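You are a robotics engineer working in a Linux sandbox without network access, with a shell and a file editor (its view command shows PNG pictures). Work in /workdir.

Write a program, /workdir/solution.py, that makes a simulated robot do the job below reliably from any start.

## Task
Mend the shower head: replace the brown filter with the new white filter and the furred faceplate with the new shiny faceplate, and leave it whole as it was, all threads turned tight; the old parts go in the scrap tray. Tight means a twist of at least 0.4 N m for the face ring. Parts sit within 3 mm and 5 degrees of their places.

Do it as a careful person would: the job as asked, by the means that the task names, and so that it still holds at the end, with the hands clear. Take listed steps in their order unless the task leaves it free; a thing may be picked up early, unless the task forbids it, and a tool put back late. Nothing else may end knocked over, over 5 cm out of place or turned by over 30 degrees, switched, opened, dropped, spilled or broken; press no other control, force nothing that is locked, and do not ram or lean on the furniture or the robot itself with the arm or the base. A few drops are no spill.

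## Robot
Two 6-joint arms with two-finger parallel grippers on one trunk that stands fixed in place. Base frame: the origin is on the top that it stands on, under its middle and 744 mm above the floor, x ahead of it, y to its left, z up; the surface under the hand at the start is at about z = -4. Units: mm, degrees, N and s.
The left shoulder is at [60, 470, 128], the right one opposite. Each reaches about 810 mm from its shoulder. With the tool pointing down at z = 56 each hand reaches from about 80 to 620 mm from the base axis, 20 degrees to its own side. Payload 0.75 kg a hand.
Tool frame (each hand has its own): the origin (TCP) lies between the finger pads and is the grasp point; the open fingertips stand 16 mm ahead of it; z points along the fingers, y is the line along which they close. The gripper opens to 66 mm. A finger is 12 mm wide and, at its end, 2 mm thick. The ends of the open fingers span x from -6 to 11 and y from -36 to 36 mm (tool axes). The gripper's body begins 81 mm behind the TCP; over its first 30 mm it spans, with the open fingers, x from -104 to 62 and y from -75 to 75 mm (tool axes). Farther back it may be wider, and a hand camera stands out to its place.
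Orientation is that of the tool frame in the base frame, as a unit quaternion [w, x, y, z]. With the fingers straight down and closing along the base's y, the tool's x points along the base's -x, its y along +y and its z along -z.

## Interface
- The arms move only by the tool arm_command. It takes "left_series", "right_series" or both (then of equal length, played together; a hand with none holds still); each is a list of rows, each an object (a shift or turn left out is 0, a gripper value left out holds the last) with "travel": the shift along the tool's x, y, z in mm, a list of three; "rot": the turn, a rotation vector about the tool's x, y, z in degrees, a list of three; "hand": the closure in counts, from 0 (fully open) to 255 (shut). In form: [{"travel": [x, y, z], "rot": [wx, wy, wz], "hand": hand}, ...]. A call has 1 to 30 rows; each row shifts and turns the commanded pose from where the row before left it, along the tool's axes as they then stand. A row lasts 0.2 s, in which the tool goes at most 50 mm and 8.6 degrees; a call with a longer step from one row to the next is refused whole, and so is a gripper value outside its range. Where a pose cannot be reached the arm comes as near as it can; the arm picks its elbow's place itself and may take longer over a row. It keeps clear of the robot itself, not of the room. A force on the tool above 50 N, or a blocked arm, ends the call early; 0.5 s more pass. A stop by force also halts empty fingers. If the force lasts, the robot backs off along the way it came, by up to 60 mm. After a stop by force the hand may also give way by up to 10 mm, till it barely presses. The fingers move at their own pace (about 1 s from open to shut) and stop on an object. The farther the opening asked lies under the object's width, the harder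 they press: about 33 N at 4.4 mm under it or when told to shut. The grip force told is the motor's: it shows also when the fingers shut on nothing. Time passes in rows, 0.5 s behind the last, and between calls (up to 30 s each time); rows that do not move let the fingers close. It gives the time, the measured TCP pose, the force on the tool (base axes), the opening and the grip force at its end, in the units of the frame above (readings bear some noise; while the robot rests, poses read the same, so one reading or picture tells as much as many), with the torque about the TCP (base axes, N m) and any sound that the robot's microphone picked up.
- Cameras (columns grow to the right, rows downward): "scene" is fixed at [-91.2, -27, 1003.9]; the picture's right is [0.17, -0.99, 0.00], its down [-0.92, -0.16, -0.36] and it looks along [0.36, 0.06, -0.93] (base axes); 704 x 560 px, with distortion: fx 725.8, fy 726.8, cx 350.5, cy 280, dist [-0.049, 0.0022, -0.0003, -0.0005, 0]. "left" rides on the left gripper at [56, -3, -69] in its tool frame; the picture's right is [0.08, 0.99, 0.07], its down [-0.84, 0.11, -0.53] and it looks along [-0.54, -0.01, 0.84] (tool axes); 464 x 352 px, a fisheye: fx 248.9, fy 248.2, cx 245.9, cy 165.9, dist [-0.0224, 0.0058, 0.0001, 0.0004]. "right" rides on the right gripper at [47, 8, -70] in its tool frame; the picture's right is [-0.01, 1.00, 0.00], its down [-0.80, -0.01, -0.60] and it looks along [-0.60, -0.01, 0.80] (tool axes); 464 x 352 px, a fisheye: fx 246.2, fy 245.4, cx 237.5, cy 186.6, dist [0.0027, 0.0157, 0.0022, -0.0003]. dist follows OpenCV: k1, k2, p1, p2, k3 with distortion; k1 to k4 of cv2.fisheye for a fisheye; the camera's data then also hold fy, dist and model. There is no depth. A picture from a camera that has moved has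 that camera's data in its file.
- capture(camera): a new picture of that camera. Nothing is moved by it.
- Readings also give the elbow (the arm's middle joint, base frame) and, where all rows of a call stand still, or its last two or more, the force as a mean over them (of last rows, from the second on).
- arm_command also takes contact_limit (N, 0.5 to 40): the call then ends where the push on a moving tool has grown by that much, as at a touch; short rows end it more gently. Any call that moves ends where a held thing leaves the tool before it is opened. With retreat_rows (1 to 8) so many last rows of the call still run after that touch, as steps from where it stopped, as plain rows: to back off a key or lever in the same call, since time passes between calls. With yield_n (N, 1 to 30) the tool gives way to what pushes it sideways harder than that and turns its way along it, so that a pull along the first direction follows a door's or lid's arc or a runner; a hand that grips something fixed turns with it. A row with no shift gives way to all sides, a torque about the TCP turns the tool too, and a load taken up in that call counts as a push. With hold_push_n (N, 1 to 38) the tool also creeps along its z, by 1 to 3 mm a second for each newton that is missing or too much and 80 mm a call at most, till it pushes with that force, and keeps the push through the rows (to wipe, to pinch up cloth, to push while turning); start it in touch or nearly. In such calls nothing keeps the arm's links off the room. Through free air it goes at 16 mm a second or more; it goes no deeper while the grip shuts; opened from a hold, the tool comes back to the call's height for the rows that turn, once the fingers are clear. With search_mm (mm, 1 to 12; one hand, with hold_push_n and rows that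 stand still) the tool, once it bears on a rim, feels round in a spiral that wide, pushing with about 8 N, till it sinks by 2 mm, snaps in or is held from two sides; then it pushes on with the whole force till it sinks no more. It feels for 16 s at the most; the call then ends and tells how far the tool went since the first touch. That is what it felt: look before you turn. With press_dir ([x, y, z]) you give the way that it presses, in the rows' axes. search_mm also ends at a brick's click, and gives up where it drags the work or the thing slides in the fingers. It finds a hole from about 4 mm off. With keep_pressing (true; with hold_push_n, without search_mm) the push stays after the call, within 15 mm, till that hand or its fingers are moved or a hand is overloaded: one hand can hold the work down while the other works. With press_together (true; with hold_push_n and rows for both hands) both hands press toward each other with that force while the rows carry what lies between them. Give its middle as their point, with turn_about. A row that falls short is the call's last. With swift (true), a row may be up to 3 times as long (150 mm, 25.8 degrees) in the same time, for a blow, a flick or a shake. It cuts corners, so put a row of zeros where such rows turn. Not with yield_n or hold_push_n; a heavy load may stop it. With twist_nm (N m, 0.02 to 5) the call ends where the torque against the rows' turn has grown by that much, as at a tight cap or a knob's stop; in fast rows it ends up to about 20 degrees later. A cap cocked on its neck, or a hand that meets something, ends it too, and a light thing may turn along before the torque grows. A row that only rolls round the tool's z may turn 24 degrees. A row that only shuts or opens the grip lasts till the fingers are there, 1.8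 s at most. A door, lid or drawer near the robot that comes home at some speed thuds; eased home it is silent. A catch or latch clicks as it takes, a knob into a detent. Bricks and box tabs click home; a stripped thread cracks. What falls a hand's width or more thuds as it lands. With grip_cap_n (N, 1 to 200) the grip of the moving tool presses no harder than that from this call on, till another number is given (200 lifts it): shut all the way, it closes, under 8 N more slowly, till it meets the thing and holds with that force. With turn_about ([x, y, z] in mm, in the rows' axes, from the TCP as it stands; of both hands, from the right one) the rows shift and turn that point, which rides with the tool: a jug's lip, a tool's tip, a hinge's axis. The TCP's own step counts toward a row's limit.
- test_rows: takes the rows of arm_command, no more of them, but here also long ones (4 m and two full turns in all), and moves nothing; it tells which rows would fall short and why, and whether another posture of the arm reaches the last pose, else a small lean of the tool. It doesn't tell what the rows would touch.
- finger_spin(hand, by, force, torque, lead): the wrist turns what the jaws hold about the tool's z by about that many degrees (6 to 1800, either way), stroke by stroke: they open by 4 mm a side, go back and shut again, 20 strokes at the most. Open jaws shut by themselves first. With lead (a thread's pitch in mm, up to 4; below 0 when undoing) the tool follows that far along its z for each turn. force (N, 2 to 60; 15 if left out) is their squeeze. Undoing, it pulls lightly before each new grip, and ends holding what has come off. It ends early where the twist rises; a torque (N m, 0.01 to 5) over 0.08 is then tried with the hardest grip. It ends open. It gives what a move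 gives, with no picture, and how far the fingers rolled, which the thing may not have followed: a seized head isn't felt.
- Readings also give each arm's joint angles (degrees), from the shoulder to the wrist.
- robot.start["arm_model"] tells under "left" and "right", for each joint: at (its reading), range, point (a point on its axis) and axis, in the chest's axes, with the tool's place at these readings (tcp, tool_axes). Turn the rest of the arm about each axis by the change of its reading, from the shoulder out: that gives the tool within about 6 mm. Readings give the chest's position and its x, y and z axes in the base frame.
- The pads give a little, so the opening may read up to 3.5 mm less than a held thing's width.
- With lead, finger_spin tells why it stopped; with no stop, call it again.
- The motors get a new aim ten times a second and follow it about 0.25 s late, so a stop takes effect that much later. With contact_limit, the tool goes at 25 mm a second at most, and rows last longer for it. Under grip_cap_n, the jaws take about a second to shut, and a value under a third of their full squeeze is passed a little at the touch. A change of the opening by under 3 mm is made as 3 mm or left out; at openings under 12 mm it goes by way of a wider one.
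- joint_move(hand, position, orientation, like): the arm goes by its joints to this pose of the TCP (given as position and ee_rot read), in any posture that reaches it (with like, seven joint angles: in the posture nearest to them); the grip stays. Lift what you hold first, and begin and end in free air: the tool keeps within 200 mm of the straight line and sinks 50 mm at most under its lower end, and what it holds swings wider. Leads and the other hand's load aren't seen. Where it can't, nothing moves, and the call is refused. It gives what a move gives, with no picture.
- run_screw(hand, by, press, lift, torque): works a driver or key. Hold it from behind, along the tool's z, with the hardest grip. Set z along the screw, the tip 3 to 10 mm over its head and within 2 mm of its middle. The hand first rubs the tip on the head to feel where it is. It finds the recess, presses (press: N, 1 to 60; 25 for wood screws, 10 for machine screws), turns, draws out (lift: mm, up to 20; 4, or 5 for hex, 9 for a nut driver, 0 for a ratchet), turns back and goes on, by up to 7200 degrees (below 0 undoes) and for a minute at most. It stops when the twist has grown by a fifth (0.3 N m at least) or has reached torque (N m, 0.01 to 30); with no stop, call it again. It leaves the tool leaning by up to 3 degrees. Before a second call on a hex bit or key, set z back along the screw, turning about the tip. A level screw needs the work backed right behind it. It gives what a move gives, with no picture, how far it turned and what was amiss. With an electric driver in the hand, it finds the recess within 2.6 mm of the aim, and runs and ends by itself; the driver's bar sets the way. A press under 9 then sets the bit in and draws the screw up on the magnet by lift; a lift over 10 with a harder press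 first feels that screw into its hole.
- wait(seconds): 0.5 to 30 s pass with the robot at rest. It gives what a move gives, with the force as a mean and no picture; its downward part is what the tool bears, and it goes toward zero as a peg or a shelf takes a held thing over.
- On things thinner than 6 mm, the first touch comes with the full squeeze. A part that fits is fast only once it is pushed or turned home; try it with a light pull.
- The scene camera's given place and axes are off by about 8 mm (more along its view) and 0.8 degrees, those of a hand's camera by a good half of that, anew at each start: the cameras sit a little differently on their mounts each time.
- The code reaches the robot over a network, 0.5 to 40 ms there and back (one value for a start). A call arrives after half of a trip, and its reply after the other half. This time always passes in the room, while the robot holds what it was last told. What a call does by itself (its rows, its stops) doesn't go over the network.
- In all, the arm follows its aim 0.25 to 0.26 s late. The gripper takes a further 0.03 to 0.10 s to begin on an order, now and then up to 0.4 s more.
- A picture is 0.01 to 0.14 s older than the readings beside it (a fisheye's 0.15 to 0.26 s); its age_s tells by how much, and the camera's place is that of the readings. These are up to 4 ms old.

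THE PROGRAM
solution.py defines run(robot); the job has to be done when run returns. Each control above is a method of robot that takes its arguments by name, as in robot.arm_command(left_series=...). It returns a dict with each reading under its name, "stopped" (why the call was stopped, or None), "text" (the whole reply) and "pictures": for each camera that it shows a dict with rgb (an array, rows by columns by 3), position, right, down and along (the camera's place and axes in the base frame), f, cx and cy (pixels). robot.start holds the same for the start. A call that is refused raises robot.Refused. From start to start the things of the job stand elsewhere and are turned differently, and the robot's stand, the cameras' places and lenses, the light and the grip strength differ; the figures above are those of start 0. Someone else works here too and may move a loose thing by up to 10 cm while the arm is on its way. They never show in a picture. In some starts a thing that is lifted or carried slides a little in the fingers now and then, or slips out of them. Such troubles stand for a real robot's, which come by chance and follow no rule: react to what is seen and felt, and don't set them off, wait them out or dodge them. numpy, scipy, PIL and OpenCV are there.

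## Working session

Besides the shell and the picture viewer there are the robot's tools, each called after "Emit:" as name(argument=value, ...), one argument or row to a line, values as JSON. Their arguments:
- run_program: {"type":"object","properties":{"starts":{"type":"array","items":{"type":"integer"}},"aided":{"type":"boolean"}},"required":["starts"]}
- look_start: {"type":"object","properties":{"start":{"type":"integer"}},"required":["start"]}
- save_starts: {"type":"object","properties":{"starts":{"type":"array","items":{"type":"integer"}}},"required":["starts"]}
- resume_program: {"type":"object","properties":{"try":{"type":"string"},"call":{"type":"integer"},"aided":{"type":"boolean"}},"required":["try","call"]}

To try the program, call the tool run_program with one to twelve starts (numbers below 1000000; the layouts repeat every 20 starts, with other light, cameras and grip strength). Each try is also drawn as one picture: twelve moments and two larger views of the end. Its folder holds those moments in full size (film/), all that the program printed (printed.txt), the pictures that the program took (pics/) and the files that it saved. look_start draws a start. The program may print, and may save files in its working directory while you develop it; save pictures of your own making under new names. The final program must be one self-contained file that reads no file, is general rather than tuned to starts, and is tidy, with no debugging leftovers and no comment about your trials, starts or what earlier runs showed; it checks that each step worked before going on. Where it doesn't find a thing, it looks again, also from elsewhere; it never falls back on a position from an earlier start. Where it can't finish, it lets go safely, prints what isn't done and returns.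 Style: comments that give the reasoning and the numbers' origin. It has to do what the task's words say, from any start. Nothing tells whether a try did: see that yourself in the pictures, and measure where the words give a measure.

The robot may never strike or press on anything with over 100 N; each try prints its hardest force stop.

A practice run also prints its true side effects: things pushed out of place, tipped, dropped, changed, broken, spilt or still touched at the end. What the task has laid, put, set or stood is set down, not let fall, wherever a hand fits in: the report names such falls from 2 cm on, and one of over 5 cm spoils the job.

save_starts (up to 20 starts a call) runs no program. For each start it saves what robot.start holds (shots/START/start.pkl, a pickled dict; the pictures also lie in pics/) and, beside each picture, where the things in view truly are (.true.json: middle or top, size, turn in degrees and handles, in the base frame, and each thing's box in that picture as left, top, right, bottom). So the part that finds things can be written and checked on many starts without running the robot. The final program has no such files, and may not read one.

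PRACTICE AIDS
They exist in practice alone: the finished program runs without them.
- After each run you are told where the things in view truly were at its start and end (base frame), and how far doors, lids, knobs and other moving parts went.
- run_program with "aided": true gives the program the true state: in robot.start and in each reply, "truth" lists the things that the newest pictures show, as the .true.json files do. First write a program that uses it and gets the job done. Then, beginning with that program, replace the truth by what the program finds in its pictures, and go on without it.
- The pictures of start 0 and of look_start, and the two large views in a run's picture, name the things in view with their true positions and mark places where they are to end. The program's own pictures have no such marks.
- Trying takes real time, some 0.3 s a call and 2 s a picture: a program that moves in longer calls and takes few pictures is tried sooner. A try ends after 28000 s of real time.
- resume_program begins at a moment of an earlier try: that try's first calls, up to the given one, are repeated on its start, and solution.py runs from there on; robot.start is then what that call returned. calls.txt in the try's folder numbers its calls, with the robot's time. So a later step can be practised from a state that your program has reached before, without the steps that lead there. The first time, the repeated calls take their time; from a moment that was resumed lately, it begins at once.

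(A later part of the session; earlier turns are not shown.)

```bash
cd /workdir && cat src/p2.py
```

```text
def camera_pose(data):
    axes = np.transpose([data["right"], data["down"], data["along"]])
    return frame(Rotation.from_matrix(axes).as_matrix(), data["position"])


def sample(image, pixels, how=cv2.INTER_CUBIC):
    pixels = np.asarray(pixels, np.float32)
    return cv2.remap(image, pixels[..., 0], pixels[..., 1], how, borderMode=cv2.BORDER_REPLICATE)


class Picture:
    def __init__(self, data):
        self.pose = camera_pose(data)
        self.focal = np.array([data["f"], data.get("fy", data["f"])])
        self.centre = np.array([data["cx"], data["cy"]])
        self.dist = np.r_[data.get("dist", []), np.zeros(5)]
        self.fisheye = data.get("model") == "fisheye"
        rgb = np.asarray(data["rgb"], np.float32)
        self.rgb = rgb
        self.blind = np.ones(rgb.shape[:2], np.uint8)
        self.blind[3:-3, 3:-3] = 0
        some = rgb[:len(rgb) // 2 if self.fisheye else None].reshape(-1, 3)[::7]
        greyish = some[(some.min(1) > 50) & (some.max(1) < 225) & (np.ptp(some, axis=1) < 0.25 * some.max(1))]
        self.colour = rgb / (np.median(greyish, axis=0) if len(greyish) > 100 else np.float32(128))
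        red, green, blue = np.moveaxis(self.colour, 2, 0)
        self.light = self.colour.mean(2)
        bluish = (blue - red) / (blue + red + 0.2)
        reddish = (red - green) / (red + green + 0.2)
        self.tones = {
            "navy": ramp(bluish, 0, 0.2),
            "steel": ramp(bluish, 0.2, 0),
            "black": ramp(self.colour.max(2), 0.8, 0.4),
            "cream": (ramp(red, 0.5, 1.3) + ramp(bluish, 0, -0.06)) / 2 * ramp(reddish, 0.3, 0.15),
            "blue": ramp(bluish, 0.15, 0.4) * ramp(blue, 0.4, 1.0),
            "red": ramp(reddish, 0.2, 0.35),
            "brown": ramp((green - blue) / (green + blue + 0.2), 0.05, 0.25) * ramp(reddish, 0.35, 0.25),
        }
        steep = ndimage.gaussian_gradient_magnitude(np.log(self.light + 0.2), 0.8)
        plain = ramp(np.abs(bluish), 0.2, 0.1) * ramp(np.abs(reddish), 0.2, 0.1)
        self.tones["speckled"] = ramp(ndimage.maximum_filter(steep, 3), 0.025, 0.06) * plain * ramp(
            ndimage.median_filter(self.light, 5), 0.45, 0.7)

    def pixels(self, points):
        """Pixels of points given in the camera's frame (OpenCV's two lens models)."""
        x, y, z = np.moveaxis(np.asarray(points, float), -1, 0)
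        k = self.dist
        if self.fisheye:
            radius = np.hypot(x, y) + 1e-9
            angle = np.arctan2(radius, z)
            a2 = np.minimum(angle, 1.5) ** 2
            gain = angle * (1 + a2 * (k[0] + a2 * (k[1] + a2 * (k[2] + a2 * k[3])))) / radius
            u, v = x * gain, y * gain
        else:
            x, y = x / np.maximum(z, 1e-3), y / np.maximum(z, 1e-3)
            r2 = np.minimum(x * x + y * y, 2)
            gain = 1 + r2 * (k[0] + r2 * (k[1] + r2 * k[4]))
            u = x * gain + 2 * k[2] * x * y + k[3] * (r2 + 2 * x * x)
            v = y * gain + k[2] * (r2 + 2 * y * y) + 2 * k[3] * x * y
        return np.stack([u, v], -1) * self.focal + self.centre

    def project(self, points):
        return self.pixels(apply(inv(self.pose), points))

    def shows(self, pixels):
        column, row = np.moveaxis(np.clip(pixels, 0, np.array(self.blind.shape[::-1]) - 1).round().astype(int), -1, 0)
        return self.blind[row, column] == 0

    def plan_view(self, image, z):
        pixels = self.project(GRID + UP * z)
        return sample(image, pixels, cv2.INTER_LINEAR) * self.shows(pixels)

    def shadow(self, cloud):
        """Mask of what a cloud of points, some 10 mm apart, covers."""
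        mask = np.zeros(self.blind.shape, np.uint8)
        points = apply(inv(self.pose), cloud)
        points = points[points[:, 2] > 20]
        for (column, row), distance in zip(self.pixels(points), norm(points, axis=1)):
            cv2.circle(mask, (int(column), int(row)), int(9 * self.focal[0] / distance) + 1, 1, -1)
        return mask

    def mask_fingers(self, tool, width):
        for side in (-1, 1):
            corners = (FINGER_SHADOW + [0, width / 2, 0]) * [1, side, 1]
            border = np.vstack([np.linspace(a, b, 12) for a, b in zip(corners, np.roll(corners, -1, 0))])
            polygon = self.pixels(apply(tool, border)).round().astype(np.int32)
            cv2.fillPoly(self.blind, [polygon], 1)
            cv2.polylines(self.blind, [polygon], True, 1, 7)

    def dark_spots(self, near, within, radius):
        depth = ndimage.gaussian_laplace(self.light, max(radius, 0.8)) * max(radius, 0.8) ** 2
        peaks = (depth == ndimage.maximum_filter(depth, 3)) & (depth > 0.06) & (self.blind == 0)
        row, column = np.nonzero(peaks)
        spots = np.c_[column, row].astype(float)
        for axis, (down, right) in enumerate(((0, 1), (1, 0))):
            before, at, after = (depth[row + i * down, column + i * right] for i in (-1, 0, 1))
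            spots[:, axis] += 0.5 * (before - after) / (before - 2 * at + after - 1e-9)
        return spots[norm(spots - near, axis=1) < within]

    def edges(self, pixels, normals, tones, reach):
        offsets = np.arange(-reach - 2, reach + 2.1, 0.5)
        lines = pixels[:, None] + normals[:, None] * offsets[:, None]

        def slope(image, chosen, blur):
            return 2 * ndimage.gaussian_filter1d(sample(image, lines[chosen]), blur, axis=1, order=1, mode="nearest")

        score = norm(slope(self.colour, slice(None), 1.4), axis=2)
        for tone in set(tones) & set(self.tones):
            chosen = tones == tone
            score[chosen] = np.sqrt(score[chosen] * np.maximum(-slope(self.tones[tone], chosen, 3), 0))
        peak = (score == ndimage.maximum_filter1d(score, 3, axis=1)) & (np.abs(offsets) <= reach)
        rows = np.arange(len(pixels))
        best = np.clip((score * peak * np.exp(-0.35 * (offsets / reach) ** 2)).argmax(1), 1, len(offsets) - 2)
        before, at, after = (score[rows, best + i] for i in (-1, 0, 1))
        offset = offsets[best] + 0.5 * np.clip(0.5 * (before - after) / (before - 2 * at + after - 1e-9), -1, 1)
        return pixels + normals * offset[:, None], peak[rows, best] & (at > 0.03)


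def ramp(value, zero, one):
    return np.clip((value - zero) / (one - zero), 0, 1)


FINGER_EDGES = np.array([[[12.85, 13.9, -12], [7.3, 1.68, 16]],
                         [[7.3, 0.09, 16], [-2.55, 0.03, 16]],
                         [[-2.55, 0.03, 16], [-15.43, 3.6, -20]]])
FINGER_SHADOW = np.array([[22, 75, -40], [17, 25, -27], [14.5, 17.5, -20], [7.3, 1.7, 16], [7.3, 0, 16], [-2.6, 0, 16],
                          [-37, 9.5, -80], [-37, 75, -80]])


def circle(radius, z, count, centre=(0, 0)):
    """Points of a level circle and its tangents."""
    angle = np.arange(count) * 2 * np.pi / count
    cos, sin, zero = np.cos(angle), np.sin(angle), np.zeros(count)
    return np.c_[centre[0] + radius * cos, centre[1] + radius * sin, zero + z], np.c_[-sin, cos, zero]


class Drum(NamedTuple):
    radius: float
    low: float
    high: float
    tone: str = ""
    centre: tuple = (0, 0)

    def raised(self, height):
        return self._replace(low=self.low + height, high=self.high + height)

    def outline(self, eye):
        points, tangents = circle(self.radius, 0, int(2 * self.radius) + 2, self.centre)
        toward = eye[:2] - self.centre
        near = (points[:, :2] - self.centre) @ toward > self.radius ** 2
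        above = eye[2] > (self.low + self.high) / 2
        points[:, 2] = np.where(near == above, self.low, self.high)
        tangents *= 1 if above else -1
        if norm(toward) > 1.1 * self.radius:
            for side in (-1, 1):
                angle = np.radians(bearing(toward)) + side * np.arccos(self.radius / norm(toward))
                x, y = self.centre + self.radius * np.array([np.cos(angle), np.sin(angle)])
                flank = np.array([[x, y, z] for z in np.arange(self.low + 2, self.high - 2, 3.5)]).reshape(-1, 3)
                points, tangents = np.vstack([points, flank]), np.vstack([tangents, 0 * flank + side * UP])
        return points, tangents

    def hides(self, points, eye, margin):
        ray, start = eye - points, points[:, :2] - self.centre
        ends = (np.array([[self.low], [self.high]]) - points[:, 2]) / (ray[:, 2] + 1e-9)
        enter, leave = np.maximum(ends.min(0), 0), np.minimum(ends.max(0), 1)
        nearest = np.clip(-(start * ray[:, :2]).sum(1) / ((ray[:, :2] ** 2).sum(1) + 1e-9), enter, leave)
        return (leave > enter + 1e-4) & (norm(start + nearest[:, None] * ray[:, :2], axis=1) < self.radius + margin)


class Slab(NamedTuple):
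    half_x: float
    half_y: float
    high: float
    tone: str

    def outline(self, eye):
        points, tangents = [], []
        for out in np.array([[1, 0], [0, 1], [-1, 0], [0, -1]]):
            along = np.array([-out[1], out[0]])
            z = 0 if eye[:2] @ out > np.abs(out) @ self[:2] else self.high
            points += [[*((out + along * share) * self[:2]), z] for share in np.linspace(-0.92, 0.92, 20)]
            tangents += [[*along, 0]] * 20
        return np.array(points), np.array(tangents)

    def hides(self, points, eye, margin):
        return np.zeros(len(points), bool)


class Shape:
    def __init__(self, *pieces):
        self.pieces = pieces
        self.height = max(piece.high for piece in pieces)

    def under(self, other, height):
        return Shape(*self.pieces, *(piece.raised(height) for piece in other.pieces))

    def hides(self, points, eye):
        return np.any([piece.hides(points, eye, 1.5) for piece in self.pieces], axis=0)

    def outline(self, eye):
        found = []
        for piece in self.pieces:
            if piece.tone:
                points, tangents = piece.outline(eye)
                hidden = np.zeros(len(points), bool)
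                for other in self.pieces:
                    if other is not piece:
                        hidden |= other.hides(points, eye, 1.0 if isinstance(piece, Slab) else -0.1)
                found.append((points[~hidden], tangents[~hidden], np.full((~hidden).sum(), piece.tone)))
        return [np.concatenate(column) for column in zip(*found)]

    def match(self, picture, placed, reach, covered):
        points, tangents, tones = self.outline(apply(inv(placed), picture.pose[:3, 3]))
        pixels = picture.project(apply(placed, points))
        along = unit(picture.project(apply(placed, points + 0.1 * tangents)) - pixels)
        keep = picture.shows(pixels) & ~covered(apply(placed, points))
        if not keep.any():
            return points[:0], pixels[:0], pixels[:0], 0
        normals = along[keep] @ [[0, 1], [-1, 0]]
        targets, found = picture.edges(pixels[keep], normals, tones[keep], reach)
        return points[keep][found], normals[found], targets[found], keep.sum()


class Fingers(Shape):
    height = 0

    def __init__(self, width):
        self.width = width

    def outline(self, eye):
        points, tangents = [], []
        for side in (-1, 1):
            for (a, b), count in zip((FINGER_EDGES + [0, self.width / 2, 0]) * [1, side, 1], (16, 8, 16)):
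                points += [a + share * (b - a) for share in np.linspace(0.12, 0.88, count)]
                tangents += [side * unit(b - a)] * count
        return np.array(points), np.array(tangents), np.full(len(points), "black")


class Perforated(Shape):
    HOLES = np.vstack([circle(5.0 * ring, 20, max(1, 6 * ring))[0] for ring in range(4)])

    def match(self, picture, placed, reach, covered):
        holes = self.HOLES
        pixels = picture.project(apply(placed, holes))
        spacing = norm(pixels[1:7] - pixels[0], axis=1).mean()
        spots = picture.dark_spots(pixels[0], 3.5 * spacing + reach, spacing / 7)
        if len(spots) < 10:
            return holes[:0], pixels[:0], pixels[:0], 0
        tree, best = cKDTree(spots), -1
        slides = np.vstack([[0, 0], spots[norm(spots - pixels[0], axis=1) < 1.5 * reach] - pixels[0]])
        for turn in range(0, 60, 2):
            turned = self.HOLES @ rot(UP * turn).T
            tried = picture.project(apply(placed, turned)) + slides[:, None]
            scores = np.exp(-(4 * tree.query(tried)[0] / spacing) ** 2).sum(1)
            if scores.max() > best:
                best, holes, pixels = scores.max(), turned, tried[scores.argmax()]
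        shown = picture.shows(pixels) & ~covered(apply(placed, holes))
        distance, nearest = tree.query(pixels)
        found = shown & (distance < 0.4 * spacing)
        return (np.repeat(holes[found], 2, 0), np.tile(np.eye(2), (found.sum(), 1)),
                np.repeat(spots[nearest[found]], 2, 0), 2 * shown.sum())


class Sighting(NamedTuple):
    pose: np.ndarray
    share: float
    count: int


def fit(picture, shape, guess, size, spread, reach=8, cover=()):
    pivot, scale = shift(UP * shape.height * size), np.diag([size, size, size, 1])
    eye = picture.pose[:3, 3]

    def posed(x):
        return guess @ pivot @ nudge(x) @ inv(pivot)

    def covered(points):
        hidden = np.zeros(len(points), bool)
        for other, pose in cover:
            hidden |= other.hides(apply(inv(pose @ scale), points), apply(inv(pose @ scale), eye))
        return hidden

    def misses(x):
        return ((picture.project(apply(posed(x) @ scale, points)) - targets) * normals).sum(1)

    x, prior = np.zeros(6), np.diag(np.asarray(spread, float) ** -2)
    reaches = [r for r in (30, 20, 13, 8, 5, 3) if r <= reach] + [2, 2]
    for reach in reaches:
        points, normals, targets, expected = shape.match(picture, posed(x) @ scale, reach, covered)
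        if len(points) < 8:
            return Sighting(guess, 0.0, 0)
        for softness in (reach / 2, reach / 3, reach / 4, reach / 4):
            miss = misses(x)
            jacobian = np.transpose([(misses(x + 0.01 * e) - miss) / 0.01 for e in np.eye(6)])
            weighted = jacobian.T / (1 + (miss / softness) ** 2) / (reach / 2) ** 2
            x = x - np.linalg.solve(weighted @ jacobian + prior, weighted @ miss + prior @ x)
    count = int((np.abs(misses(x)) < 1).sum())
    DRAW(picture, apply(posed(x) @ scale, points), targets, count / expected, posed(x), size)
    return Sighting(posed(x), count / expected, count)


STAND = Shape(Slab(39.9, 59.8, 8, "navy"),
              *(Drum(4.58, 8, 11.5, "steel", (x, y)) for x in (-28, 28) for y in (-47.8, 47.8)),
              Drum(27, 8, 26), Drum(25, 50, 93.65))
RING = Shape(Drum(28.45, 0, 16, "black"))
OLD_PLATE = Shape(Drum(24.6, 0, 2.5, "cream"), Drum(20.8, 2.5, 20, "cream"))
NEW_PLATE = Perforated(Drum(24.6, 0, 2.5), Drum(20.8, 2.5, 20))
NEW_FILTER = Shape(Drum(17.1, 0, 3, "blue"), Drum(16.5, 3, 42.3), Drum(17.1, 42.3, 54.3, "blue"))
OLD_FILTER = Shape(Drum(17.1, 0, 54.3, "brown"))
RIM, RING_SEAT, FILTER_SEAT = 93.65, 84.55, 53.5
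OLD_HEAD = STAND.under(RING, RING_SEAT).under(Shape(Drum(20.8, 6.9, 20, "cream")), RIM)


CELL = 2.5
GRID = np.stack(np.meshgrid(np.arange(-90, 620, CELL), np.arange(-520, 520, CELL), [0], indexing="ij"), -1)[:, :, 0]


def disc_mean(view, outer, inner=-1):
    distance = CELL * norm(np.mgrid[-24:25, -24:25], axis=0)
    kernel = ((distance <= outer) & (distance > inner)).astype(np.float32)
    return np.maximum(cv2.filter2D(view.astype(np.float32), -1, kernel / kernel.sum(), borderType=cv2.BORDER_CONSTANT), 0)


def peaks(score, least):
    found = []
    while score.max() > least and len(found) < 4:
        found.append(GRID[np.unravel_index(score.argmax(), score.shape)])
        DBG(score.max())
        score = score * (norm(GRID - found[-1], axis=2) > 50)
    return found


def largest_patch(mask):
    labels, count = ndimage.label(ndimage.binary_opening(mask, iterations=2))
    return labels == 1 + np.bincount(labels.ravel(), minlength=2)[1:].argmax()


def spot_heads(picture, table):
    cream, black, navy = (picture.plan_view(picture.tones[tone], table + z) for tone, z in (("cream", 113), ("black", 98), ("navy", 8)))
    score = disc_mean(cream, 16) * disc_mean(black, 29, 22) * disc_mean(navy, 60, 30) * (norm(GRID, axis=2) > 90)
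    return [spot + UP * table for spot in peaks(score, 0.04)]


def red_cells(picture, table):
    return np.all([picture.plan_view(picture.tones["red"], table + z) > 0.5 for z in (6, 28)], axis=0)


def spot_tray(picture, table):
    cells = GRID[largest_patch(red_cells(picture, table))]
    if len(cells) < 1000:
        return None
    centre, (length, width), yaw = cv2.minAreaRect(cells[:, :2].astype(np.float32))
    return frame(rot(UP * (yaw + 90 * (width > length))), [*centre, table]), np.sort([length, width])[::-1] / 2


def spot_leaflet(picture, table):
    red, green, blue = (picture.plan_view(picture.colour[..., i], table) for i in range(3))
    printed = (disc_mean(picture.plan_view(picture.tones["speckled"], table), 55) > 0.13) & (GRID[..., 0] > 280)
    white = np.percentile((red * printed)[GRID[..., 0] > 350], 98)
    paper = printed & (np.minimum(red, 1.08 * green) > max(0.85 * white, 1.15)) & (blue < 1.03 * red)
    paper = ndimage.binary_closing(ndimage.binary_opening(paper), iterations=3)
    labels = ndimage.label(paper)[0]
    cells = GRID[paper & (np.bincount(labels.ravel())[labels] > 450)]
    if len(cells) < 1000:
        return None
    hull = cv2.convexHull(cells[:, :2].astype(np.float32))[:, 0]
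    foot = np.vstack([np.linspace(a, b, int(norm(b - a) / 10) + 2) for a, b in zip(hull, np.roll(hull, -1, 0))
                      if a[1] - b[1] > 0.5 * norm(b - a)])
    return np.vstack([np.c_[foot, 0 * foot[:, 0]] + [0.72 * z, 0, table + z] for z in range(0, 300, 10)])
```

```bash
cd /workdir && cat src/p3.py src/p4.py
```

```text
def box_cloud(low, high):
    """Points on the faces of a box, at most 12 mm apart."""
    grid = np.stack(np.meshgrid(*(np.linspace(a, b, int((b - a) / 12) + 2) for a, b in zip(low, high))), -1).reshape(-1, 3)
    return grid[((grid == low) | (grid == high)).any(1)]


def drum_cloud(radius, low, high):
    heights = np.linspace(low, high, int((high - low) / 10) + 2)
    return np.vstack([circle(radius, z, int(radius * 0.7))[0] for z in heights] + [circle(radius / 2, high, 6)[0]])


HAND_BODY = np.vstack([box_cloud((-35, -77, -98), (30, 77, -70)),  # rail
                       box_cloud((35, -20, -92), (62, 20, -68)),  # camera
                       box_cloud((-113, -26, -135), (0, 26, -95)),  # bracket
                       drum_cloud(35, -230, -98)])  # wrist


def hand_cloud(opening):
    tip, root = np.array([[-2.5, 0, 16], [7.3, 2, 16]]), np.array([[-27, 4, -50], [27, 29, -50]])
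    finger = np.vstack([box_cloud(*(tip + share * (root - tip))) for share in np.linspace(0, 1.15, 9)])
    finger = np.unique(finger, axis=0) + [0, opening / 2, 0]
    return np.vstack([HAND_BODY, finger, finger * [1, -1, 1]])


MAST = np.vstack([drum_cloud(57, -10, 30), drum_cloud(28, 30, 520)])
ARM_FEET = np.vstack([cloud + [60, side * 470, 0] for side in (-1, 1)
                      for cloud in (box_cloud((-102, -102, 0), (102, 102, 10)), drum_cloud(85, 10, 70))])


class Part:
    def __init__(self, name, shape, tone, diameter, tips, seat=0.0, overlap=0.0):
        self.name, self.shape, self.tone = name, shape, tone
        self.diameter, self.tips, self.seat, self.overlap = diameter, tips, seat, overlap
        self.cloud = np.vstack([drum_cloud(piece.radius, piece.low, piece.high) + [*piece.centre, 0]
                                for piece in shape.pieces if isinstance(piece, Drum)])
        self.pose = None
        self.in_hand = None


class Bench:
    def __init__(self, robot):
        self.robot = robot
        self.left, self.right = self.arms = [Arm(robot, side) for side in ("left", "right")]
        self.head = Part("shower head", STAND, "navy", 50, 72)
        self.ring = Part("face ring", RING, "black", 56.9, 2.5, RING_SEAT, 29.2)
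        self.old_plate = Part("furred faceplate", OLD_PLATE, "cream", 41.6, 6.5, RIM, 14.2)
        self.new_plate = Part("shiny faceplate", NEW_PLATE, "speckled", 41.6, 6.5, RIM, 14.2)
        self.old_filter = Part("brown filter", OLD_FILTER, "brown", 34, 44.5, FILTER_SEAT, 40.2)
        self.new_filter = Part("white filter", NEW_FILTER, "blue", 34, 44, FILTER_SEAT, 40.2)
        self.parts = [self.head, self.ring, self.old_plate, self.new_plate, self.old_filter, self.new_filter]
        self.size, self.sightings = 1.0, []
        self.scene_error = np.zeros(3)
        self.leaflet = self.tray_walls = np.zeros((0, 3))
        self.tray = self.tray_half = None

    @property
    def table(self):
        return -4.0 if self.head.pose is None else self.head.pose[2, 3]

    def seat(self, part):
        return self.head.pose @ shift(UP * part.seat * self.size)

    def on_head(self, part):
        return part.pose is not None and norm(part.pose[:2, 3] - self.head.pose[:2, 3]) < 20

    def by_nearness(self, position):
        return sorted(self.arms, key=lambda arm: norm(arm.shoulder - position))

    def cloud(self, parts):
        return np.vstack([MAST, ARM_FEET, self.leaflet, self.tray_walls]
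                         + [apply(part.pose, part.cloud * self.size) for part in parts if part.pose is not None])

    # ---- moving about

    def travel(self, arm, goal, alone=True):
        if alone:
            self.park(self.left if arm is self.right else self.right)
        cruise = self.table + (114 + (arm.load.tips if arm.load else 0)) * self.size + 40

        def raised(pose):
            return shift(UP * max(cruise - pose[2, 3], 0)) @ pose

        def off_mast(pose):
            out = pose[:3, 3] * [1, 1, 0]
            return shift(unit(out) * max(175 - norm(out), 0)) @ pose

        start, goal = raised(arm.pose), raised(goal)
        if arm.pose[2, 3] < cruise - 8:
            arm.glide(arm.forward(arm.within_reach(start)), step=15)
        near = norm(apart(goal, start) / [80, 80, 200, 20, 20, 20]) < 1
        for pose in [goal] if near else [off_mast(start), off_mast(goal), goal]:
            q = arm.within_reach(pose)
            if norm(apart(arm.forward(q), arm.pose)) > 9:
                arm.swing(q)

    def park(self, arm):
        rest = arm.stance(np.array([290, arm.shoulder[1] * 0.85, 240]))
        if norm(apart(rest, arm.pose)) > 25:
            self.travel(arm, rest, alone=False)

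    def grasp(self, arm, part, pose, lean, turn):
        return arm.stance(apply(pose, UP * part.tips * self.size), lean, turn) @ shift([0, 0, -6 if part is self.head else -16])

    def opening(self, part):
        return min(66, part.diameter * self.size + 18)

    def rise(self, part):
        """How far a part rises off its seat till it is clear."""
        return part.overlap * self.size + 6

    def best_grasp(self, arm, part, pose, leans, *more):
        others = [other for other in self.parts if other.pose is not None and norm(other.pose[:2, 3] - pose[:2, 3]) > 20]
        room, hand = cKDTree(np.vstack([self.cloud(others), *more])), hand_cloud(self.opening(part))
        best = np.inf, None
        for effort, lean, turn in sorted((abs(lean - leans[0]) / 2 + abs(turn) / 15 * (1 + abs(lean) / 20), lean, turn)
                                         for lean in leans for turn in range(-160, 161, 10)):
            if effort >= best[0]:
                break
            tool = self.grasp(arm, part, pose, lean, turn)
            ends = tool, shift(UP * self.rise(part)) @ tool
            gap = min(room.query(apply(end, hand), distance_upper_bound=25)[0].min() for end in ends)
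            cost = effort + max(0, 25 - gap) ** 2 / 4
            if cost < best[0] and all(arm.solve(end) is not None for end in ends):
                best = cost, tool
        return best

    def plan(self, part, target):
        best = np.inf,
        for lean in (0, 10, 20, -15, 30, 40):
            for arm in self.by_nearness(self.head.pose[:3, 3]):
                if abs(lean) / 2 < best[0]:
                    (take_cost, take), (give_cost, give) = (self.best_grasp(arm, part, pose, [lean]) for pose in (part.pose, target))
                    if abs(lean) / 2 + take_cost + give_cost < best[0]:
                        best = abs(lean) / 2 + take_cost + give_cost, arm, take, give
        if best[0] > 150:
            raise Trouble(f"no hand can carry the {part.name} to its place")
        LOG('plan', part.name, best[0], best[1].side, np.degrees(np.arccos(-best[2][2, 2])))
        return best[1:]

    def free_spot(self, arm):
        room, spots = cKDTree(self.cloud(self.parts)), []
        for x in range(100, 400, 10):
            for y in range(-300, 301, 10):
                spot = np.array([x, y, self.table])
                gap = min(room.query(spot + UP * 15)[0], room.query(spot + UP * 110)[0] - 20)
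                if (np.abs(apply(inv(self.tray), spot)[:2]) > self.tray_half).any() and 230 < norm(spot - arm.shoulder) < 540:
                    spots.append((norm(spot - self.head.pose[:3, 3]) + 0.3 * norm(spot - arm.shoulder) + 10 * max(0, 85 - gap), x, y))
        return shift([*min(spots)[1:], self.table])

    # ---- calibration

    def find_camera(self, arm):
        picture = arm.look()
        picture.blind[3:-3, 3:-3] = 0
        seen = fit(picture, Fingers(arm.width), arm.pose, 1, [4, 4, 4, 0.25, 0.25, 0.25], reach=30)
        LOG('fingers', arm.side, seen.share, apart(seen.pose, arm.pose)[:3]); KEEP('fingers')
        if seen.share > 0.75:
            arm.mount = inv(seen.pose) @ picture.pose
        return seen.share > 0.75

    def adjust(self):
        def unpack(x):
            mounts = [shift(UP * 16) @ frame(rot([*tilt, 0])) @ shift(UP * -16) @ arm.mount for arm, tilt in zip(self.arms, x[17:].reshape(2, 2))]
            return x[:12].reshape(2, 6), mounts, frame(rot(UP * x[15]), x[12:15]), x[16] / 100

        def misses(x):
            biases, mounts, head, size = unpack(x)
            rows = []
            for arm, motors, seen in self.sightings:
                i = self.arms.index(arm)
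                tool = arm.forward(motors + biases[i])
                miss = apart(head @ inv(mounts[i] @ frame(seen[:3, :3], seen[:3, 3] * size)), tool) / [0.5, 0.5, 0.5, 0.15, 0.15, 0.2]
                rows += [miss / (1 + miss @ miss / 24) ** 0.25, (tool - arm.forward(motors))[:3, 3] / 20]
            return np.concatenate(rows + [(biases / [2, 1.5, 1.5, 4, 4, 4]).ravel(), [(size - 1) / 0.05], x[17:] / 0.15])

        x = np.r_[self.left.bias, self.right.bias, self.head.pose[:3, 3], bearing(self.head.pose[:3, 0]), 100 * self.size, np.zeros(4)]
        result = least_squares(misses, x, max_nfev=6)
        (self.left.bias, self.right.bias), (self.left.mount, self.right.mount), self.head.pose, self.size = unpack(result.x)
        self.cost = result.cost

    def sight_head(self, arm):
        picture = arm.look()
        guesses = [self.head.pose] + [frame(rot(UP * yaw), spot) for spot in spot_heads(picture, self.table)[:2]
                                      for yaw in sorted(range(-84, 97, 12), key=abs)]
        best = Sighting(self.head.pose, 0, 0)
        for guess in guesses:
            seen = fit(picture, OLD_HEAD, guess, self.size, [20, 20, 20, 4, 4, 6], reach=30)
            if seen.count > 80 and seen.share > best.share:
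                best = seen
                KEEP('head')
            if best.share > 0.85:
                break
        self.shares.append(best.share)
        if best.share < 0.7:
            return False
        if not self.sightings:
            self.head.pose = frame(rot(UP * bearing(best.pose[:3, 0])), best.pose[:3, 3])
        relative = inv(picture.pose) @ best.pose
        self.sightings.append((arm, arm.motors, frame(relative[:3, :3], relative[:3, 3] / self.size)))
        self.adjust()
        return True

    def calibrate(self, arm):
        self.shares, good = [], 0
        for height, back, side, lean, turn in ((200, 20, 0, 0, 0), (175, 70, 50, 0, 0), (175, 70, -50, 0, 0), (165, 0, 0, 15, 0),
                                               (160, 0, 0, 0, 150), (160, 0, 0, 0, 75), (160, 0, 0, 0, -75), (160, 0, 0, 0, -150), (150, 0, 0, 0, 0)):
            foot = self.head.pose[:3, 3]
            out = unit((foot - arm.shoulder) * [1, 1, 0])
            view = foot + UP * height * self.size - back * out + side * np.cross(UP, out)
            view[:2] *= max(1, 165 / norm(view[:2]))
            self.travel(arm, arm.stance(view, lean, turn))
            good += self.sight_head(arm)
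        LOG('calib', np.array(self.shares), arm.bias, self.head.pose[:3, 3], '%.3f' % self.size, self.cost)
        if good < 5:
            raise Trouble(f"the {arm.side} hand's camera does not make out the shower head")

    # ---- looking

    def scene(self):
        picture = Picture(self.robot.capture(camera="scene")["pictures"]["scene"])
        picture.pose[:3, 3] -= self.scene_error
        return picture

    def overviews(self):
        for arm in self.arms:
            self.park(arm)
        yield self.scene()
        for y, x in ((300, 280), (130, 300), (130, 190), (0, 290), (0, 190)):
            for arm in self.arms[::-1]:
                self.travel(arm, arm.stance(np.array([x, y * np.sign(arm.shoulder[1]), 280])))
                yield arm.look()

    def look(self, arm):
        picture = arm.look()
        if norm(arm.pose[:2, 3] - self.head.pose[:2, 3]) < 30:
            seen = fit(picture, STAND, self.head.pose, self.size, [1, 1, 0.7, 0.15, 0.15, 0.5], 5, self.cover(self.head))
            offset = apply(self.head.pose, UP * RIM) - apply(seen.pose, UP * RIM)
            if norm(offset) > 0.9 and seen.share > 0.7: LOG('   stand', seen.share, seen.count, offset); KEEP('stand')
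            if seen.share > 0.75 and seen.count > 40:
                arm.correct(offset)
                picture.pose = arm.pose @ arm.mount
        return picture

    def cover(self, part):
        return ([(other.shape, other.pose) for other in self.parts if other is not part and other.pose is not None]
                + [(arm.load.shape, arm.pose @ arm.load.in_hand) for arm in self.arms if arm.load not in (None, part)])

    def see(self, picture, part, guess, spread=(8, 8, 0.7, 0.3, 0.3, 0.1), reach=13):
        seen = fit(picture, part.shape, guess, self.size, spread, reach, self.cover(part))
        LOG('  see', part.name, seen.share, seen.count, apart(seen.pose, guess)[:5]); KEEP(part.name)
        return seen.pose if seen.share > 0.45 and seen.count > 12 else None

    def spots(self, picture, part):
        known = picture.shadow(self.cloud([other for other in self.parts if other is not part]))
        view = picture.plan_view(picture.tones[part.tone] * (1 - known), self.table + 0.8 * part.shape.height)
        radius = part.diameter / 2
        return peaks(disc_mean(view, radius) - 1.5 * disc_mean(view, radius + 30, radius + 16), 0.25)

    def recognise(self, picture, part):
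        for spot in self.spots(picture, part):
            if norm(spot - picture.pose[:3, 3]) < 330:
                part.pose = self.see(picture, part, shift(spot + UP * self.table), reach=20)
                if part.pose is not None:
                    return True
        return False

    def find(self, part):
        part.pose = None
        for picture in self.overviews():
            for spot in self.spots(picture, part):
                arm = self.by_nearness(spot)[0]
                cost, tool = self.best_grasp(arm, part, shift(spot + UP * self.table), [0, 15, -15, 30])
                LOG('candidate', part.name, spot, cost)
                if cost < 140:
                    arm.grip(66)
                    self.travel(arm, tool)
                    if self.recognise(self.look(arm), part):
                        return
        raise Trouble(f"the {part.name} is nowhere to be seen")

    def note_tray(self, found):
        if found:
            self.tray, self.tray_half = found
            box = box_cloud((*-self.tray_half, 0), (*self.tray_half, 30))
            self.tray_walls = apply(self.tray, box[(np.abs(box[:, :2]) == self.tray_half).any(1)])
            LOG('tray', self.tray[:2, 3], bearing(self.tray[:3, 0]), 2 * self.tray_half)
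        return bool(found)

    def find_tray(self):
        for picture in self.overviews():
            if self.note_tray(spot_tray(picture, self.table)):
                middle = self.tray[:3, 3]
                arm = self.by_nearness(middle)[0]
                out = unit(unit((middle - arm.shoulder) * [1, 1, 0]) + [0.6, 0, 0])
                view = middle + UP * 270
                view[:2] *= max(1, 175 / norm(view[:2]))
                self.travel(arm, arm.stance(view))
                if self.note_tray(spot_tray(arm.look(), self.table)):
                    return
        raise Trouble("the scrap tray is nowhere to be seen")

    def find_head(self):
        for picture in self.overviews():
            for spot in spot_heads(picture, self.table)[:1]:
                self.head.pose, self.sightings, self.shares = shift(spot), [], []
                arm = self.by_nearness(spot)[0]
                self.travel(arm, arm.stance(spot + UP * 220))
                if self.sight_head(arm):
                    return
        raise Trouble("the shower head is nowhere to be seen")

    def survey(self):
        for arm in sorted(self.arms, key=lambda arm: norm(arm.told[:3, 3] - arm.shoulder)):
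            arm.regain_command()
            arm.grip(66)
            self.park(arm)
        for arm in self.arms:
            for turn in (30, -30, -60, None):
                if self.find_camera(arm):
                    break
                if turn is None:
                    raise Trouble("camera")
                self.travel(arm, arm.stance(arm.pose[:3, 3] * [1, 1, 0], -10, turn))
        self.find_head()
        for arm in self.by_nearness(self.head.pose[:3, 3]):
            self.calibrate(arm)
        for part in (self.ring, self.old_plate, self.old_filter):
            part.pose = self.seat(part)
        picture = next(self.overviews())
        for spot in spot_heads(picture, self.table)[:1]:
            if norm(spot - self.head.pose[:3, 3]) < 60:
                self.scene_error += spot - self.head.pose[:3, 3]
        picture = self.scene()
        picture.blind |= picture.shadow(apply(self.head.pose, drum_cloud(28, 0, 114) * self.size))
        leaflet = spot_leaflet(picture, self.table)
        self.leaflet = self.leaflet if leaflet is None else leaflet
        self.find_tray()
        for part in (self.new_filter, self.new_plate):
            for spot in self.spots(picture, part)[:1]:
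                part.pose = shift(spot + UP * self.table)
                LOG('spot', part.name, spot)
        SHOW(picture, self.cloud(self.parts))
```

```bash
cd /workdir && cat src/p5.py dev/logw.py dev/e5.py lg.sh dev/lib.py dev/ed.py
```

```text
class Repair(Bench):
    def reach_round(self, arm, part, tool, alone=True):
        arm.grip(self.opening(part))
        self.travel(arm, tool, alone)
        top = (part.shape.height - part.tips) * self.size
        for height in (top + 30, top + 6, 0):
            seen = self.see(self.look(arm), part, part.pose)
            if seen is None:
                part.pose = None
                raise Trouble(f"the {part.name} is not where it was")
            moved = shift(apart(seen, part.pose)[:3] * [1, 1, 0])
            tool, part.pose = moved @ tool, moved @ part.pose
            if height == 0:
                arm.settle(shift(UP * (top + 6)) @ tool, 1.2, 3.0)
            arm.glide(arm.forward(arm.within_reach(shift(UP * height) @ tool)), step=10 if height > top + 10 else 5)
        arm.settle(tool, 0.8, 1.2, tries=8)
        return tool

    def close_on(self, arm, part):
        arm.shut()
        LOG('  closed', part.name, arm.width - part.diameter * self.size)
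        if not -6 < arm.width - part.diameter * self.size < 2:
            part.pose = None
            raise Trouble(f"the fingers missed the {part.name}")
        arm.load, part.in_hand, part.pose = part, inv(arm.pose) @ part.pose, None
        part.in_hand[1, 3] = 0

    def see_load(self, arm):
        part = arm.load
        seen = self.see(self.look(arm), part, arm.pose @ part.in_hand, (3, 3, 3, 2, 2, 0.1))
        if seen is None:
            raise Trouble(f"the {part.name} is not in the hand as it was")
        part.in_hand = inv(arm.pose) @ seen

    def aim(self, arm, tool, target):
        self.see_load(arm)
        axis = (tool @ arm.load.in_hand)[:3, 2]
        tool = frame(rot(np.degrees(np.cross(axis, UP)))) @ tool
        return shift(apart(target, tool @ arm.load.in_hand)[:3]) @ tool

    def let_go(self, arm):
        part = arm.load
        arm.press(0)
        arm.load, part.pose = None, shift((arm.pose @ part.in_hand)[:3, 3])
        arm.grip(self.opening(part))

    def set_down(self, arm, tool, target):
        self.travel(arm, tool, alone=False)
        for height in (40, 8):
            tool = self.aim(arm, tool, target)
            arm.glide(arm.forward(arm.within_reach(shift(UP * height) @ tool)), step=10)
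        for depth in (2, 6, 10, 14):
            arm.glide(shift(UP * -depth) @ tool, step=3, free=False)
            if arm.pose[2, 3] > tool[2, 3] - depth + 2.5:
                break
        LOG('  down', arm.load.name, depth, apart(arm.pose, tool)[:3], arm.force)
        self.let_go(arm)
        arm.glide(shift(UP * 30) @ arm.pose)

    def slide_on(self, arm, tool, target, mouth, enough):
        self.travel(arm, tool)
        for height in (mouth + 22, mouth + 7):
            tool = self.aim(arm, tool, target)
            arm.glide(arm.forward(arm.within_reach(shift(UP * height) @ tool)), step=8)
        for attempt in range(9):
            aside = rot(UP * 137.5 * attempt)[:, 0] * 0.7 * np.sqrt(max(attempt - 1, 0))
            tool = self.aim(arm, tool, shift(aside) @ target)
            arm.settle(shift(UP * (mouth + 5)) @ tool, 0.45, 1.5)
            arm.glide(shift(UP * (mouth - 5)) @ tool, step=3, free=False)
            LOG('  mouth', arm.load.name, attempt, apart(arm.pose, tool)[:3] - UP * mouth)
            if arm.pose[2, 3] < tool[2, 3] + mouth - 2:
                arm.glide(shift(-UP) @ tool, step=3, free=False)
                arm.press(3)
                LOG('  in', apart(arm.pose, tool)[:3], arm.force)
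                if arm.pose[2, 3] < tool[2, 3] + enough:
                    return tool
            TRUE(arm.load.name, 'body')
            arm.glide(shift(UP * (mouth + 7)) @ tool, step=4, free=False)
        raise Trouble(f"the {arm.load.name} does not go onto its seat")

    def check_seated(self, arm, part):
        seen = self.see(self.look(arm), part, self.seat(part), (2, 2, 4, 1.5, 1.5, 0.1), 13)
        if seen is None:
            part.pose = None
            raise Trouble(f"the {part.name} is not on its seat")
        miss = apart(seen, self.seat(part))
        part.pose = seen
        LOG('SEATED', part.name, miss[:5]); TRUE(part.name, 'body')

    # ---- ring

    @property
    def ring_arm(self):
        return self.by_nearness(self.head.pose[:3, 3])[0]

    def regrip_ring(self, turn):
        arm, ring = self.ring_arm, self.ring
        self.let_go(arm)
        arm.swing(arm.solve(self.grasp(arm, ring, ring.pose, 0, turn)))
        seen = self.see(self.look(arm), ring, ring.pose, (2, 2, 3, 1.5, 1.5, 0.1))
        if seen is not None:
            ring.pose = shift(seen[:3, 3])
        arm.settle(self.grasp(arm, ring, ring.pose, 0, turn), 0.7, 1.2, tries=8)
        self.close_on(arm, ring)

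    def ring_lift(self):
        """How far the ring in the hand is above its seat."""
        return (self.ring_arm.pose @ self.ring.in_hand)[2, 3] - self.seat(self.ring)[2, 3]

    def take_ring_off(self):
        arm, ring, plate = self.ring_arm, self.ring, self.old_plate
        self.reach_round(arm, ring, self.grasp(arm, ring, ring.pose, 0, -160))
        self.close_on(arm, ring)
        for stroke in range(10):
            arm.roll(-320, 8, 2 * self.size)
            LOG('undo', self.ring_lift(), arm.twist)
            if stroke >= 4:
                tool = arm.pose
                arm.glide(shift(UP * 9) @ tool, step=3)
                seen = self.see(self.look(arm), plate, plate.pose, (1, 1, 6, 0.5, 0.5, 0.1), 20)
                LOG('trial', apart(arm.pose, tool)[:3]); TRUE('ring', 'body')
                break
            self.regrip_ring(-160)
        arm.glide(shift(UP * 30) @ tool, step=4)
        target = self.free_spot(arm)
        self.set_down(arm, self.best_grasp(arm, ring, target, [0])[1], target)

    def tray_spot(self, side):
        return shift(apply(self.tray, [side * 0.42 * self.tray_half[0], 0, 4]))

    def scrap_plate(self):
        part, target = self.old_plate, self.tray_spot(1)
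        arm, take, give = self.plan(part, target)
        take = self.reach_round(arm, part, take)
        self.close_on(arm, part)
        arm.glide(shift(UP * self.rise(part)) @ take, step=4)
        self.set_down(arm, give, target)

    def plan_pull(self):
        best, hand = (np.inf,), hand_cloud(66)
        for lean in (78, 70, 62):
            hold_cost, hold = self.best_grasp(self.right, self.head, self.head.pose, [lean])
            if hold is not None:
                cost, take = self.best_grasp(self.left, self.old_filter, self.old_filter.pose, [0, 10, 20, 30, -10, -20, -30],
                                             apply(hold, hand[hand[:, 2] < -40]))
                if hold_cost + cost < best[0]:
                    best = hold_cost + cost, hold, take
        LOG('pull plan', best[0])
        return best[1:]

    def scrap_filter(self):
        part, target, arm, holder = self.old_filter, self.tray_spot(-1), self.left, self.right
        hold, take = self.plan_pull()
        holder.grip(66)
        self.travel(holder, shift(UP * 120) @ hold)
        holder.glide(shift(UP * 45) @ hold, step=10)
        holder.glide(hold)
        holder.settle(hold, 0.8, 2.0)
        holder.shut()
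        holder.press(10)
        LOG('hold', holder.width - 50 * self.size, apart(holder.pose, hold), holder.force)
        take = self.reach_round(arm, part, take, alone=False)
        self.close_on(arm, part)
        start = arm.command
        for k in range(1, 14):
            arm.play([shift(UP * (8 * k - 4)) @ start, shift(UP * 8 * k) @ start]); holder.read(arm.reply)
            LOG('pull', k, apart(arm.pose, take)[:3], arm.force[2], apart(holder.pose, hold)[:3])
            if arm.pose[2, 3] - take[2, 3] > 22:
                break
            if arm.force[2] < -12:
                holder.press(min(-arm.force[2] + 2, 30))
        arm.glide(shift(UP * self.rise(part)) @ take, step=4)
        lean = np.degrees(np.arcsin(-take[2, 0]))
        self.set_down(arm, self.best_grasp(arm, part, target, [lean])[1], target)
        holder.press(0)
        holder.grip(66)
        holder.glide(shift(UP * 110) @ hold, step=10)
        self.park(holder)

    def fit_filter(self):
        part = self.new_filter
        self.find(part)
        arm, take, give = self.plan(part, self.seat(part))
        self.reach_round(arm, part, take)
        self.close_on(arm, part)
        self.slide_on(arm, give, self.seat(part), part.overlap * self.size, 20)
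        self.let_go(arm)
        arm.glide(shift(UP * 28) @ arm.pose)
        self.check_seated(arm, part)
        arm.grip(18)
        top = shift(UP * (part.shape.height - part.tips) * self.size) @ give
        arm.glide(top, step=3, free=False)
        for f in (3, 12, 22, 32):
            arm.press(f)
            LOG('home', f, apart(arm.pose, top)[:3], arm.force[2])
        arm.press(0)
        arm.glide(shift(UP * 20) @ top)
        arm.grip(66)
        self.check_seated(arm, part)

    def fit_plate(self):
        part = self.new_plate
        self.find(part)
        target = shift([*apply(self.new_filter.pose, UP * 54 * self.size)[:2], self.seat(part)[2, 3]])
        arm, take, give = self.plan(part, target)
        self.reach_round(arm, part, take)
        self.close_on(arm, part)
        self.slide_on(arm, give, target, part.overlap * self.size, 2.5)
        self.let_go(arm)
        arm.glide(shift(UP * 28) @ arm.pose)
        self.check_seated(arm, part)

    def screw_ring_on(self):
        arm, ring = self.ring_arm, self.ring
        self.reach_round(arm, ring, self.best_grasp(arm, ring, ring.pose, [0])[1])
        self.close_on(arm, ring)
        target = shift([*apply(self.new_plate.pose, UP * 20 * self.size)[:2], self.table + 92 * self.size])
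        self.slide_on(arm, self.grasp(arm, ring, target, 0, 0), target, 21.7 * self.size, 5)
        arm.roll(155, 4, 2 * self.size, twist_nm=0.35)
        for stroke in range(9):
            self.regrip_ring(160)
            arm.press(2)
            free = arm.roll(320, 3, 2 * self.size, twist_nm=0.35)
            LOG('screw', self.ring_lift(), arm.twist); TRUE('ring', 'body')
            if not free or arm.twist > 0.5:
                break
        tw = []
        for k in range(30):
            arm.roll(1, 1); tw.append(arm.twist)
            if arm.twist > 0.9:
                break
        LOG('tight', np.array(tw))
        self.let_go(arm)
        arm.glide(shift(UP * 40) @ arm.pose)
        self.check_seated(arm, ring)
        self.park(arm)

    def mend(self):
        self.survey()
        self.take_ring_off()
        self.scrap_plate()
        self.scrap_filter()
        self.fit_filter()
        self.fit_plate()
        self.screw_ring_on()

import pickle, os, traceback
np.set_printoptions(precision=2, suppress=True, linewidth=220)
_L = dict(lines=[], n=0, pics=[], robot=None)
def LOG(*a):
    _L['lines'].append('%d ' % _L['n'] + ' '.join(' '.join(('%.2f' % x if isinstance(x, float) else str(x)).split()) for x in a))
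def DBG(v): _L.setdefault('dbg', []).append(v)
def DRAW(picture, points, targets, share, pose=None, size=1):
    _L['fit'] = (picture.pose.copy(), cv2.imencode('.png', picture.blind)[1], pose, size, share)
    _L['last'] = (picture, picture.project(points), targets, share)
def KEEP(tag=''):
    if 'last' not in _L: return
    picture, uv, targets, share = _L.pop('last'); z = 2; _L['pics'].append((_L['n'], tag, *_L['fit']))
    im = cv2.resize(picture.rgb[..., ::-1].astype(np.uint8), None, fx=z, fy=z, interpolation=cv2.INTER_CUBIC)
    cs, _ = cv2.findContours(cv2.resize(picture.blind, None, fx=z, fy=z), cv2.RETR_LIST, cv2.CHAIN_APPROX_SIMPLE); cv2.drawContours(im, cs, -1, (0, 160, 160), 1)
    for b in targets: cv2.circle(im, tuple(int(v) for v in (b + .5) * z), 1, (0, 0, 255), -1)
    for a in uv: cv2.circle(im, tuple(int(v) for v in (a + .5) * z), 1, (0, 255, 0), -1)
    cv2.putText(im, '%s %.2f' % (tag, share), (5, 690), 0, 1, (0, 255, 255), 2)
    cv2.imwrite('fit_%04d_%s.jpg' % (_L['n'], tag.replace(' ', '_')), im, [1, 88])
class Logged:
    def __init__(s, robot):
        s._r, s.start, s.Refused, s.log = robot, robot.start, robot.Refused, [('start', {}, robot.start)]
        s.truth = {t['name']: t for t in robot.start.get('truth') or []}; _L['robot'] = s
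    def __getattr__(s, name):
        def f(**kw):
            r = getattr(s._r, name)(**kw); _L['n'] += 1
            keep = dict(r)
            keep['pictures'] = {c: dict(p, rgb=cv2.imencode('.png', np.asarray(p['rgb']))[1]) for c, p in (r.get('pictures') or {}).items()}
            s.log.append((name, kw, keep))
            if name == 'capture': s.truth.update({t['name']: t for t in r.get('truth') or []})
            extra = {k: v for k, v in r.items() if v and not k.startswith(('left_', 'right_', 'chest', 'left joints', 'right joints')) and k not in ('text', 'clock', 'truth', 'pictures', 'taken')}
            if extra: LOG('  !', name, r.get('clock'), extra)
            return r
        return f
    def save(s):
        pickle.dump(_L['pics'], open('fits.pkl', 'wb')); pickle.dump(s.log, open('log.pkl', 'wb')); open('log.txt', 'w').write('\n'.join(_L['lines']) + '\n')
def TRUE(*names):
    r = _L['robot']
    if not r.truth: return
    r.capture(camera='scene')
    LOG('  truth', [(n, t['centre'], t['yaw'], t['tilt']) for n, t in r.truth.items() if any(m in n for m in names) and 'centre' in t])
def run(robot):
    robot = Logged(robot)
    try: main(robot)
    except BaseException:
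        LOG(traceback.format_exc()); raise
    finally: robot.save()
def SHOW(picture, cloud):
    im = picture.rgb[..., ::-1].astype(np.uint8).copy()
    for u in picture.project(cloud): cv2.circle(im, tuple(int(x) for x in u), 1, (255, 0, 255), -1)
    cv2.imwrite('room.png', im)
def main(robot):
    B = Repair(robot)
    try: B.mend(); LOG('DONE')
    except Trouble as t:
        LOG('TROUBLE', t); robot.wait(seconds=3)
        for a in B.arms: a.look()
        TRUE('')
        print(t)
#!/bin/bash
D=${2:-$(ls -d /workdir/runs/* | tail -1)}
awk -v n=$1 '$1>=n' $D/log.txt | sed -E "s/see [0-9.]+ [0-9]+ \[[^]]*\] tool in head//; s/[(),']//g; s/\.0\b//g; s/furred faceplate/P/; s/shower head body/B/; s/face ring/R/; s/\b0\./\./g" | cut -c1-220
import sys; sys.path.insert(0,'/workdir/dev')
import glob
for f in ('src/p0.py','src/p2.py','src/p1.py',*sorted(glob.glob('/workdir/src/p[3-9].py')),'dev/logw.py'):
    f=f if f[0]=='/' else '/workdir/'+f
    exec(compile(open(f).read(),f,'exec'))
from mont import mont
def load(run):
    log=pickle.load(open(run+'/log.pkl','rb'))
    return log
def pic(entry,cam=None):
    ps=entry[2]['pictures']; p=ps[cam] if cam else list(ps.values())[0]
    return Picture(dict(p,rgb=cv2.imdecode(p['rgb'],1)) if p['rgb'].ndim<3 else p)
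class Ed:
    def __init__(s,f): s.f='/workdir/'+f; s.s=open(s.f).read()
    def __enter__(s): return s
    def __exit__(s,t,*a):
        if t is None: open(s.f,'w').write(s.s)
    def r(s,a,b):
        assert a in s.s, 'missing: '+a
        s.s=s.s.replace(a,b)
    def b(s,a,b,new):
        i=s.s.index(a); j=s.s.index(b,i+1) if b else len(s.s); s.s=s.s[:i]+new+s.s[j:]
```

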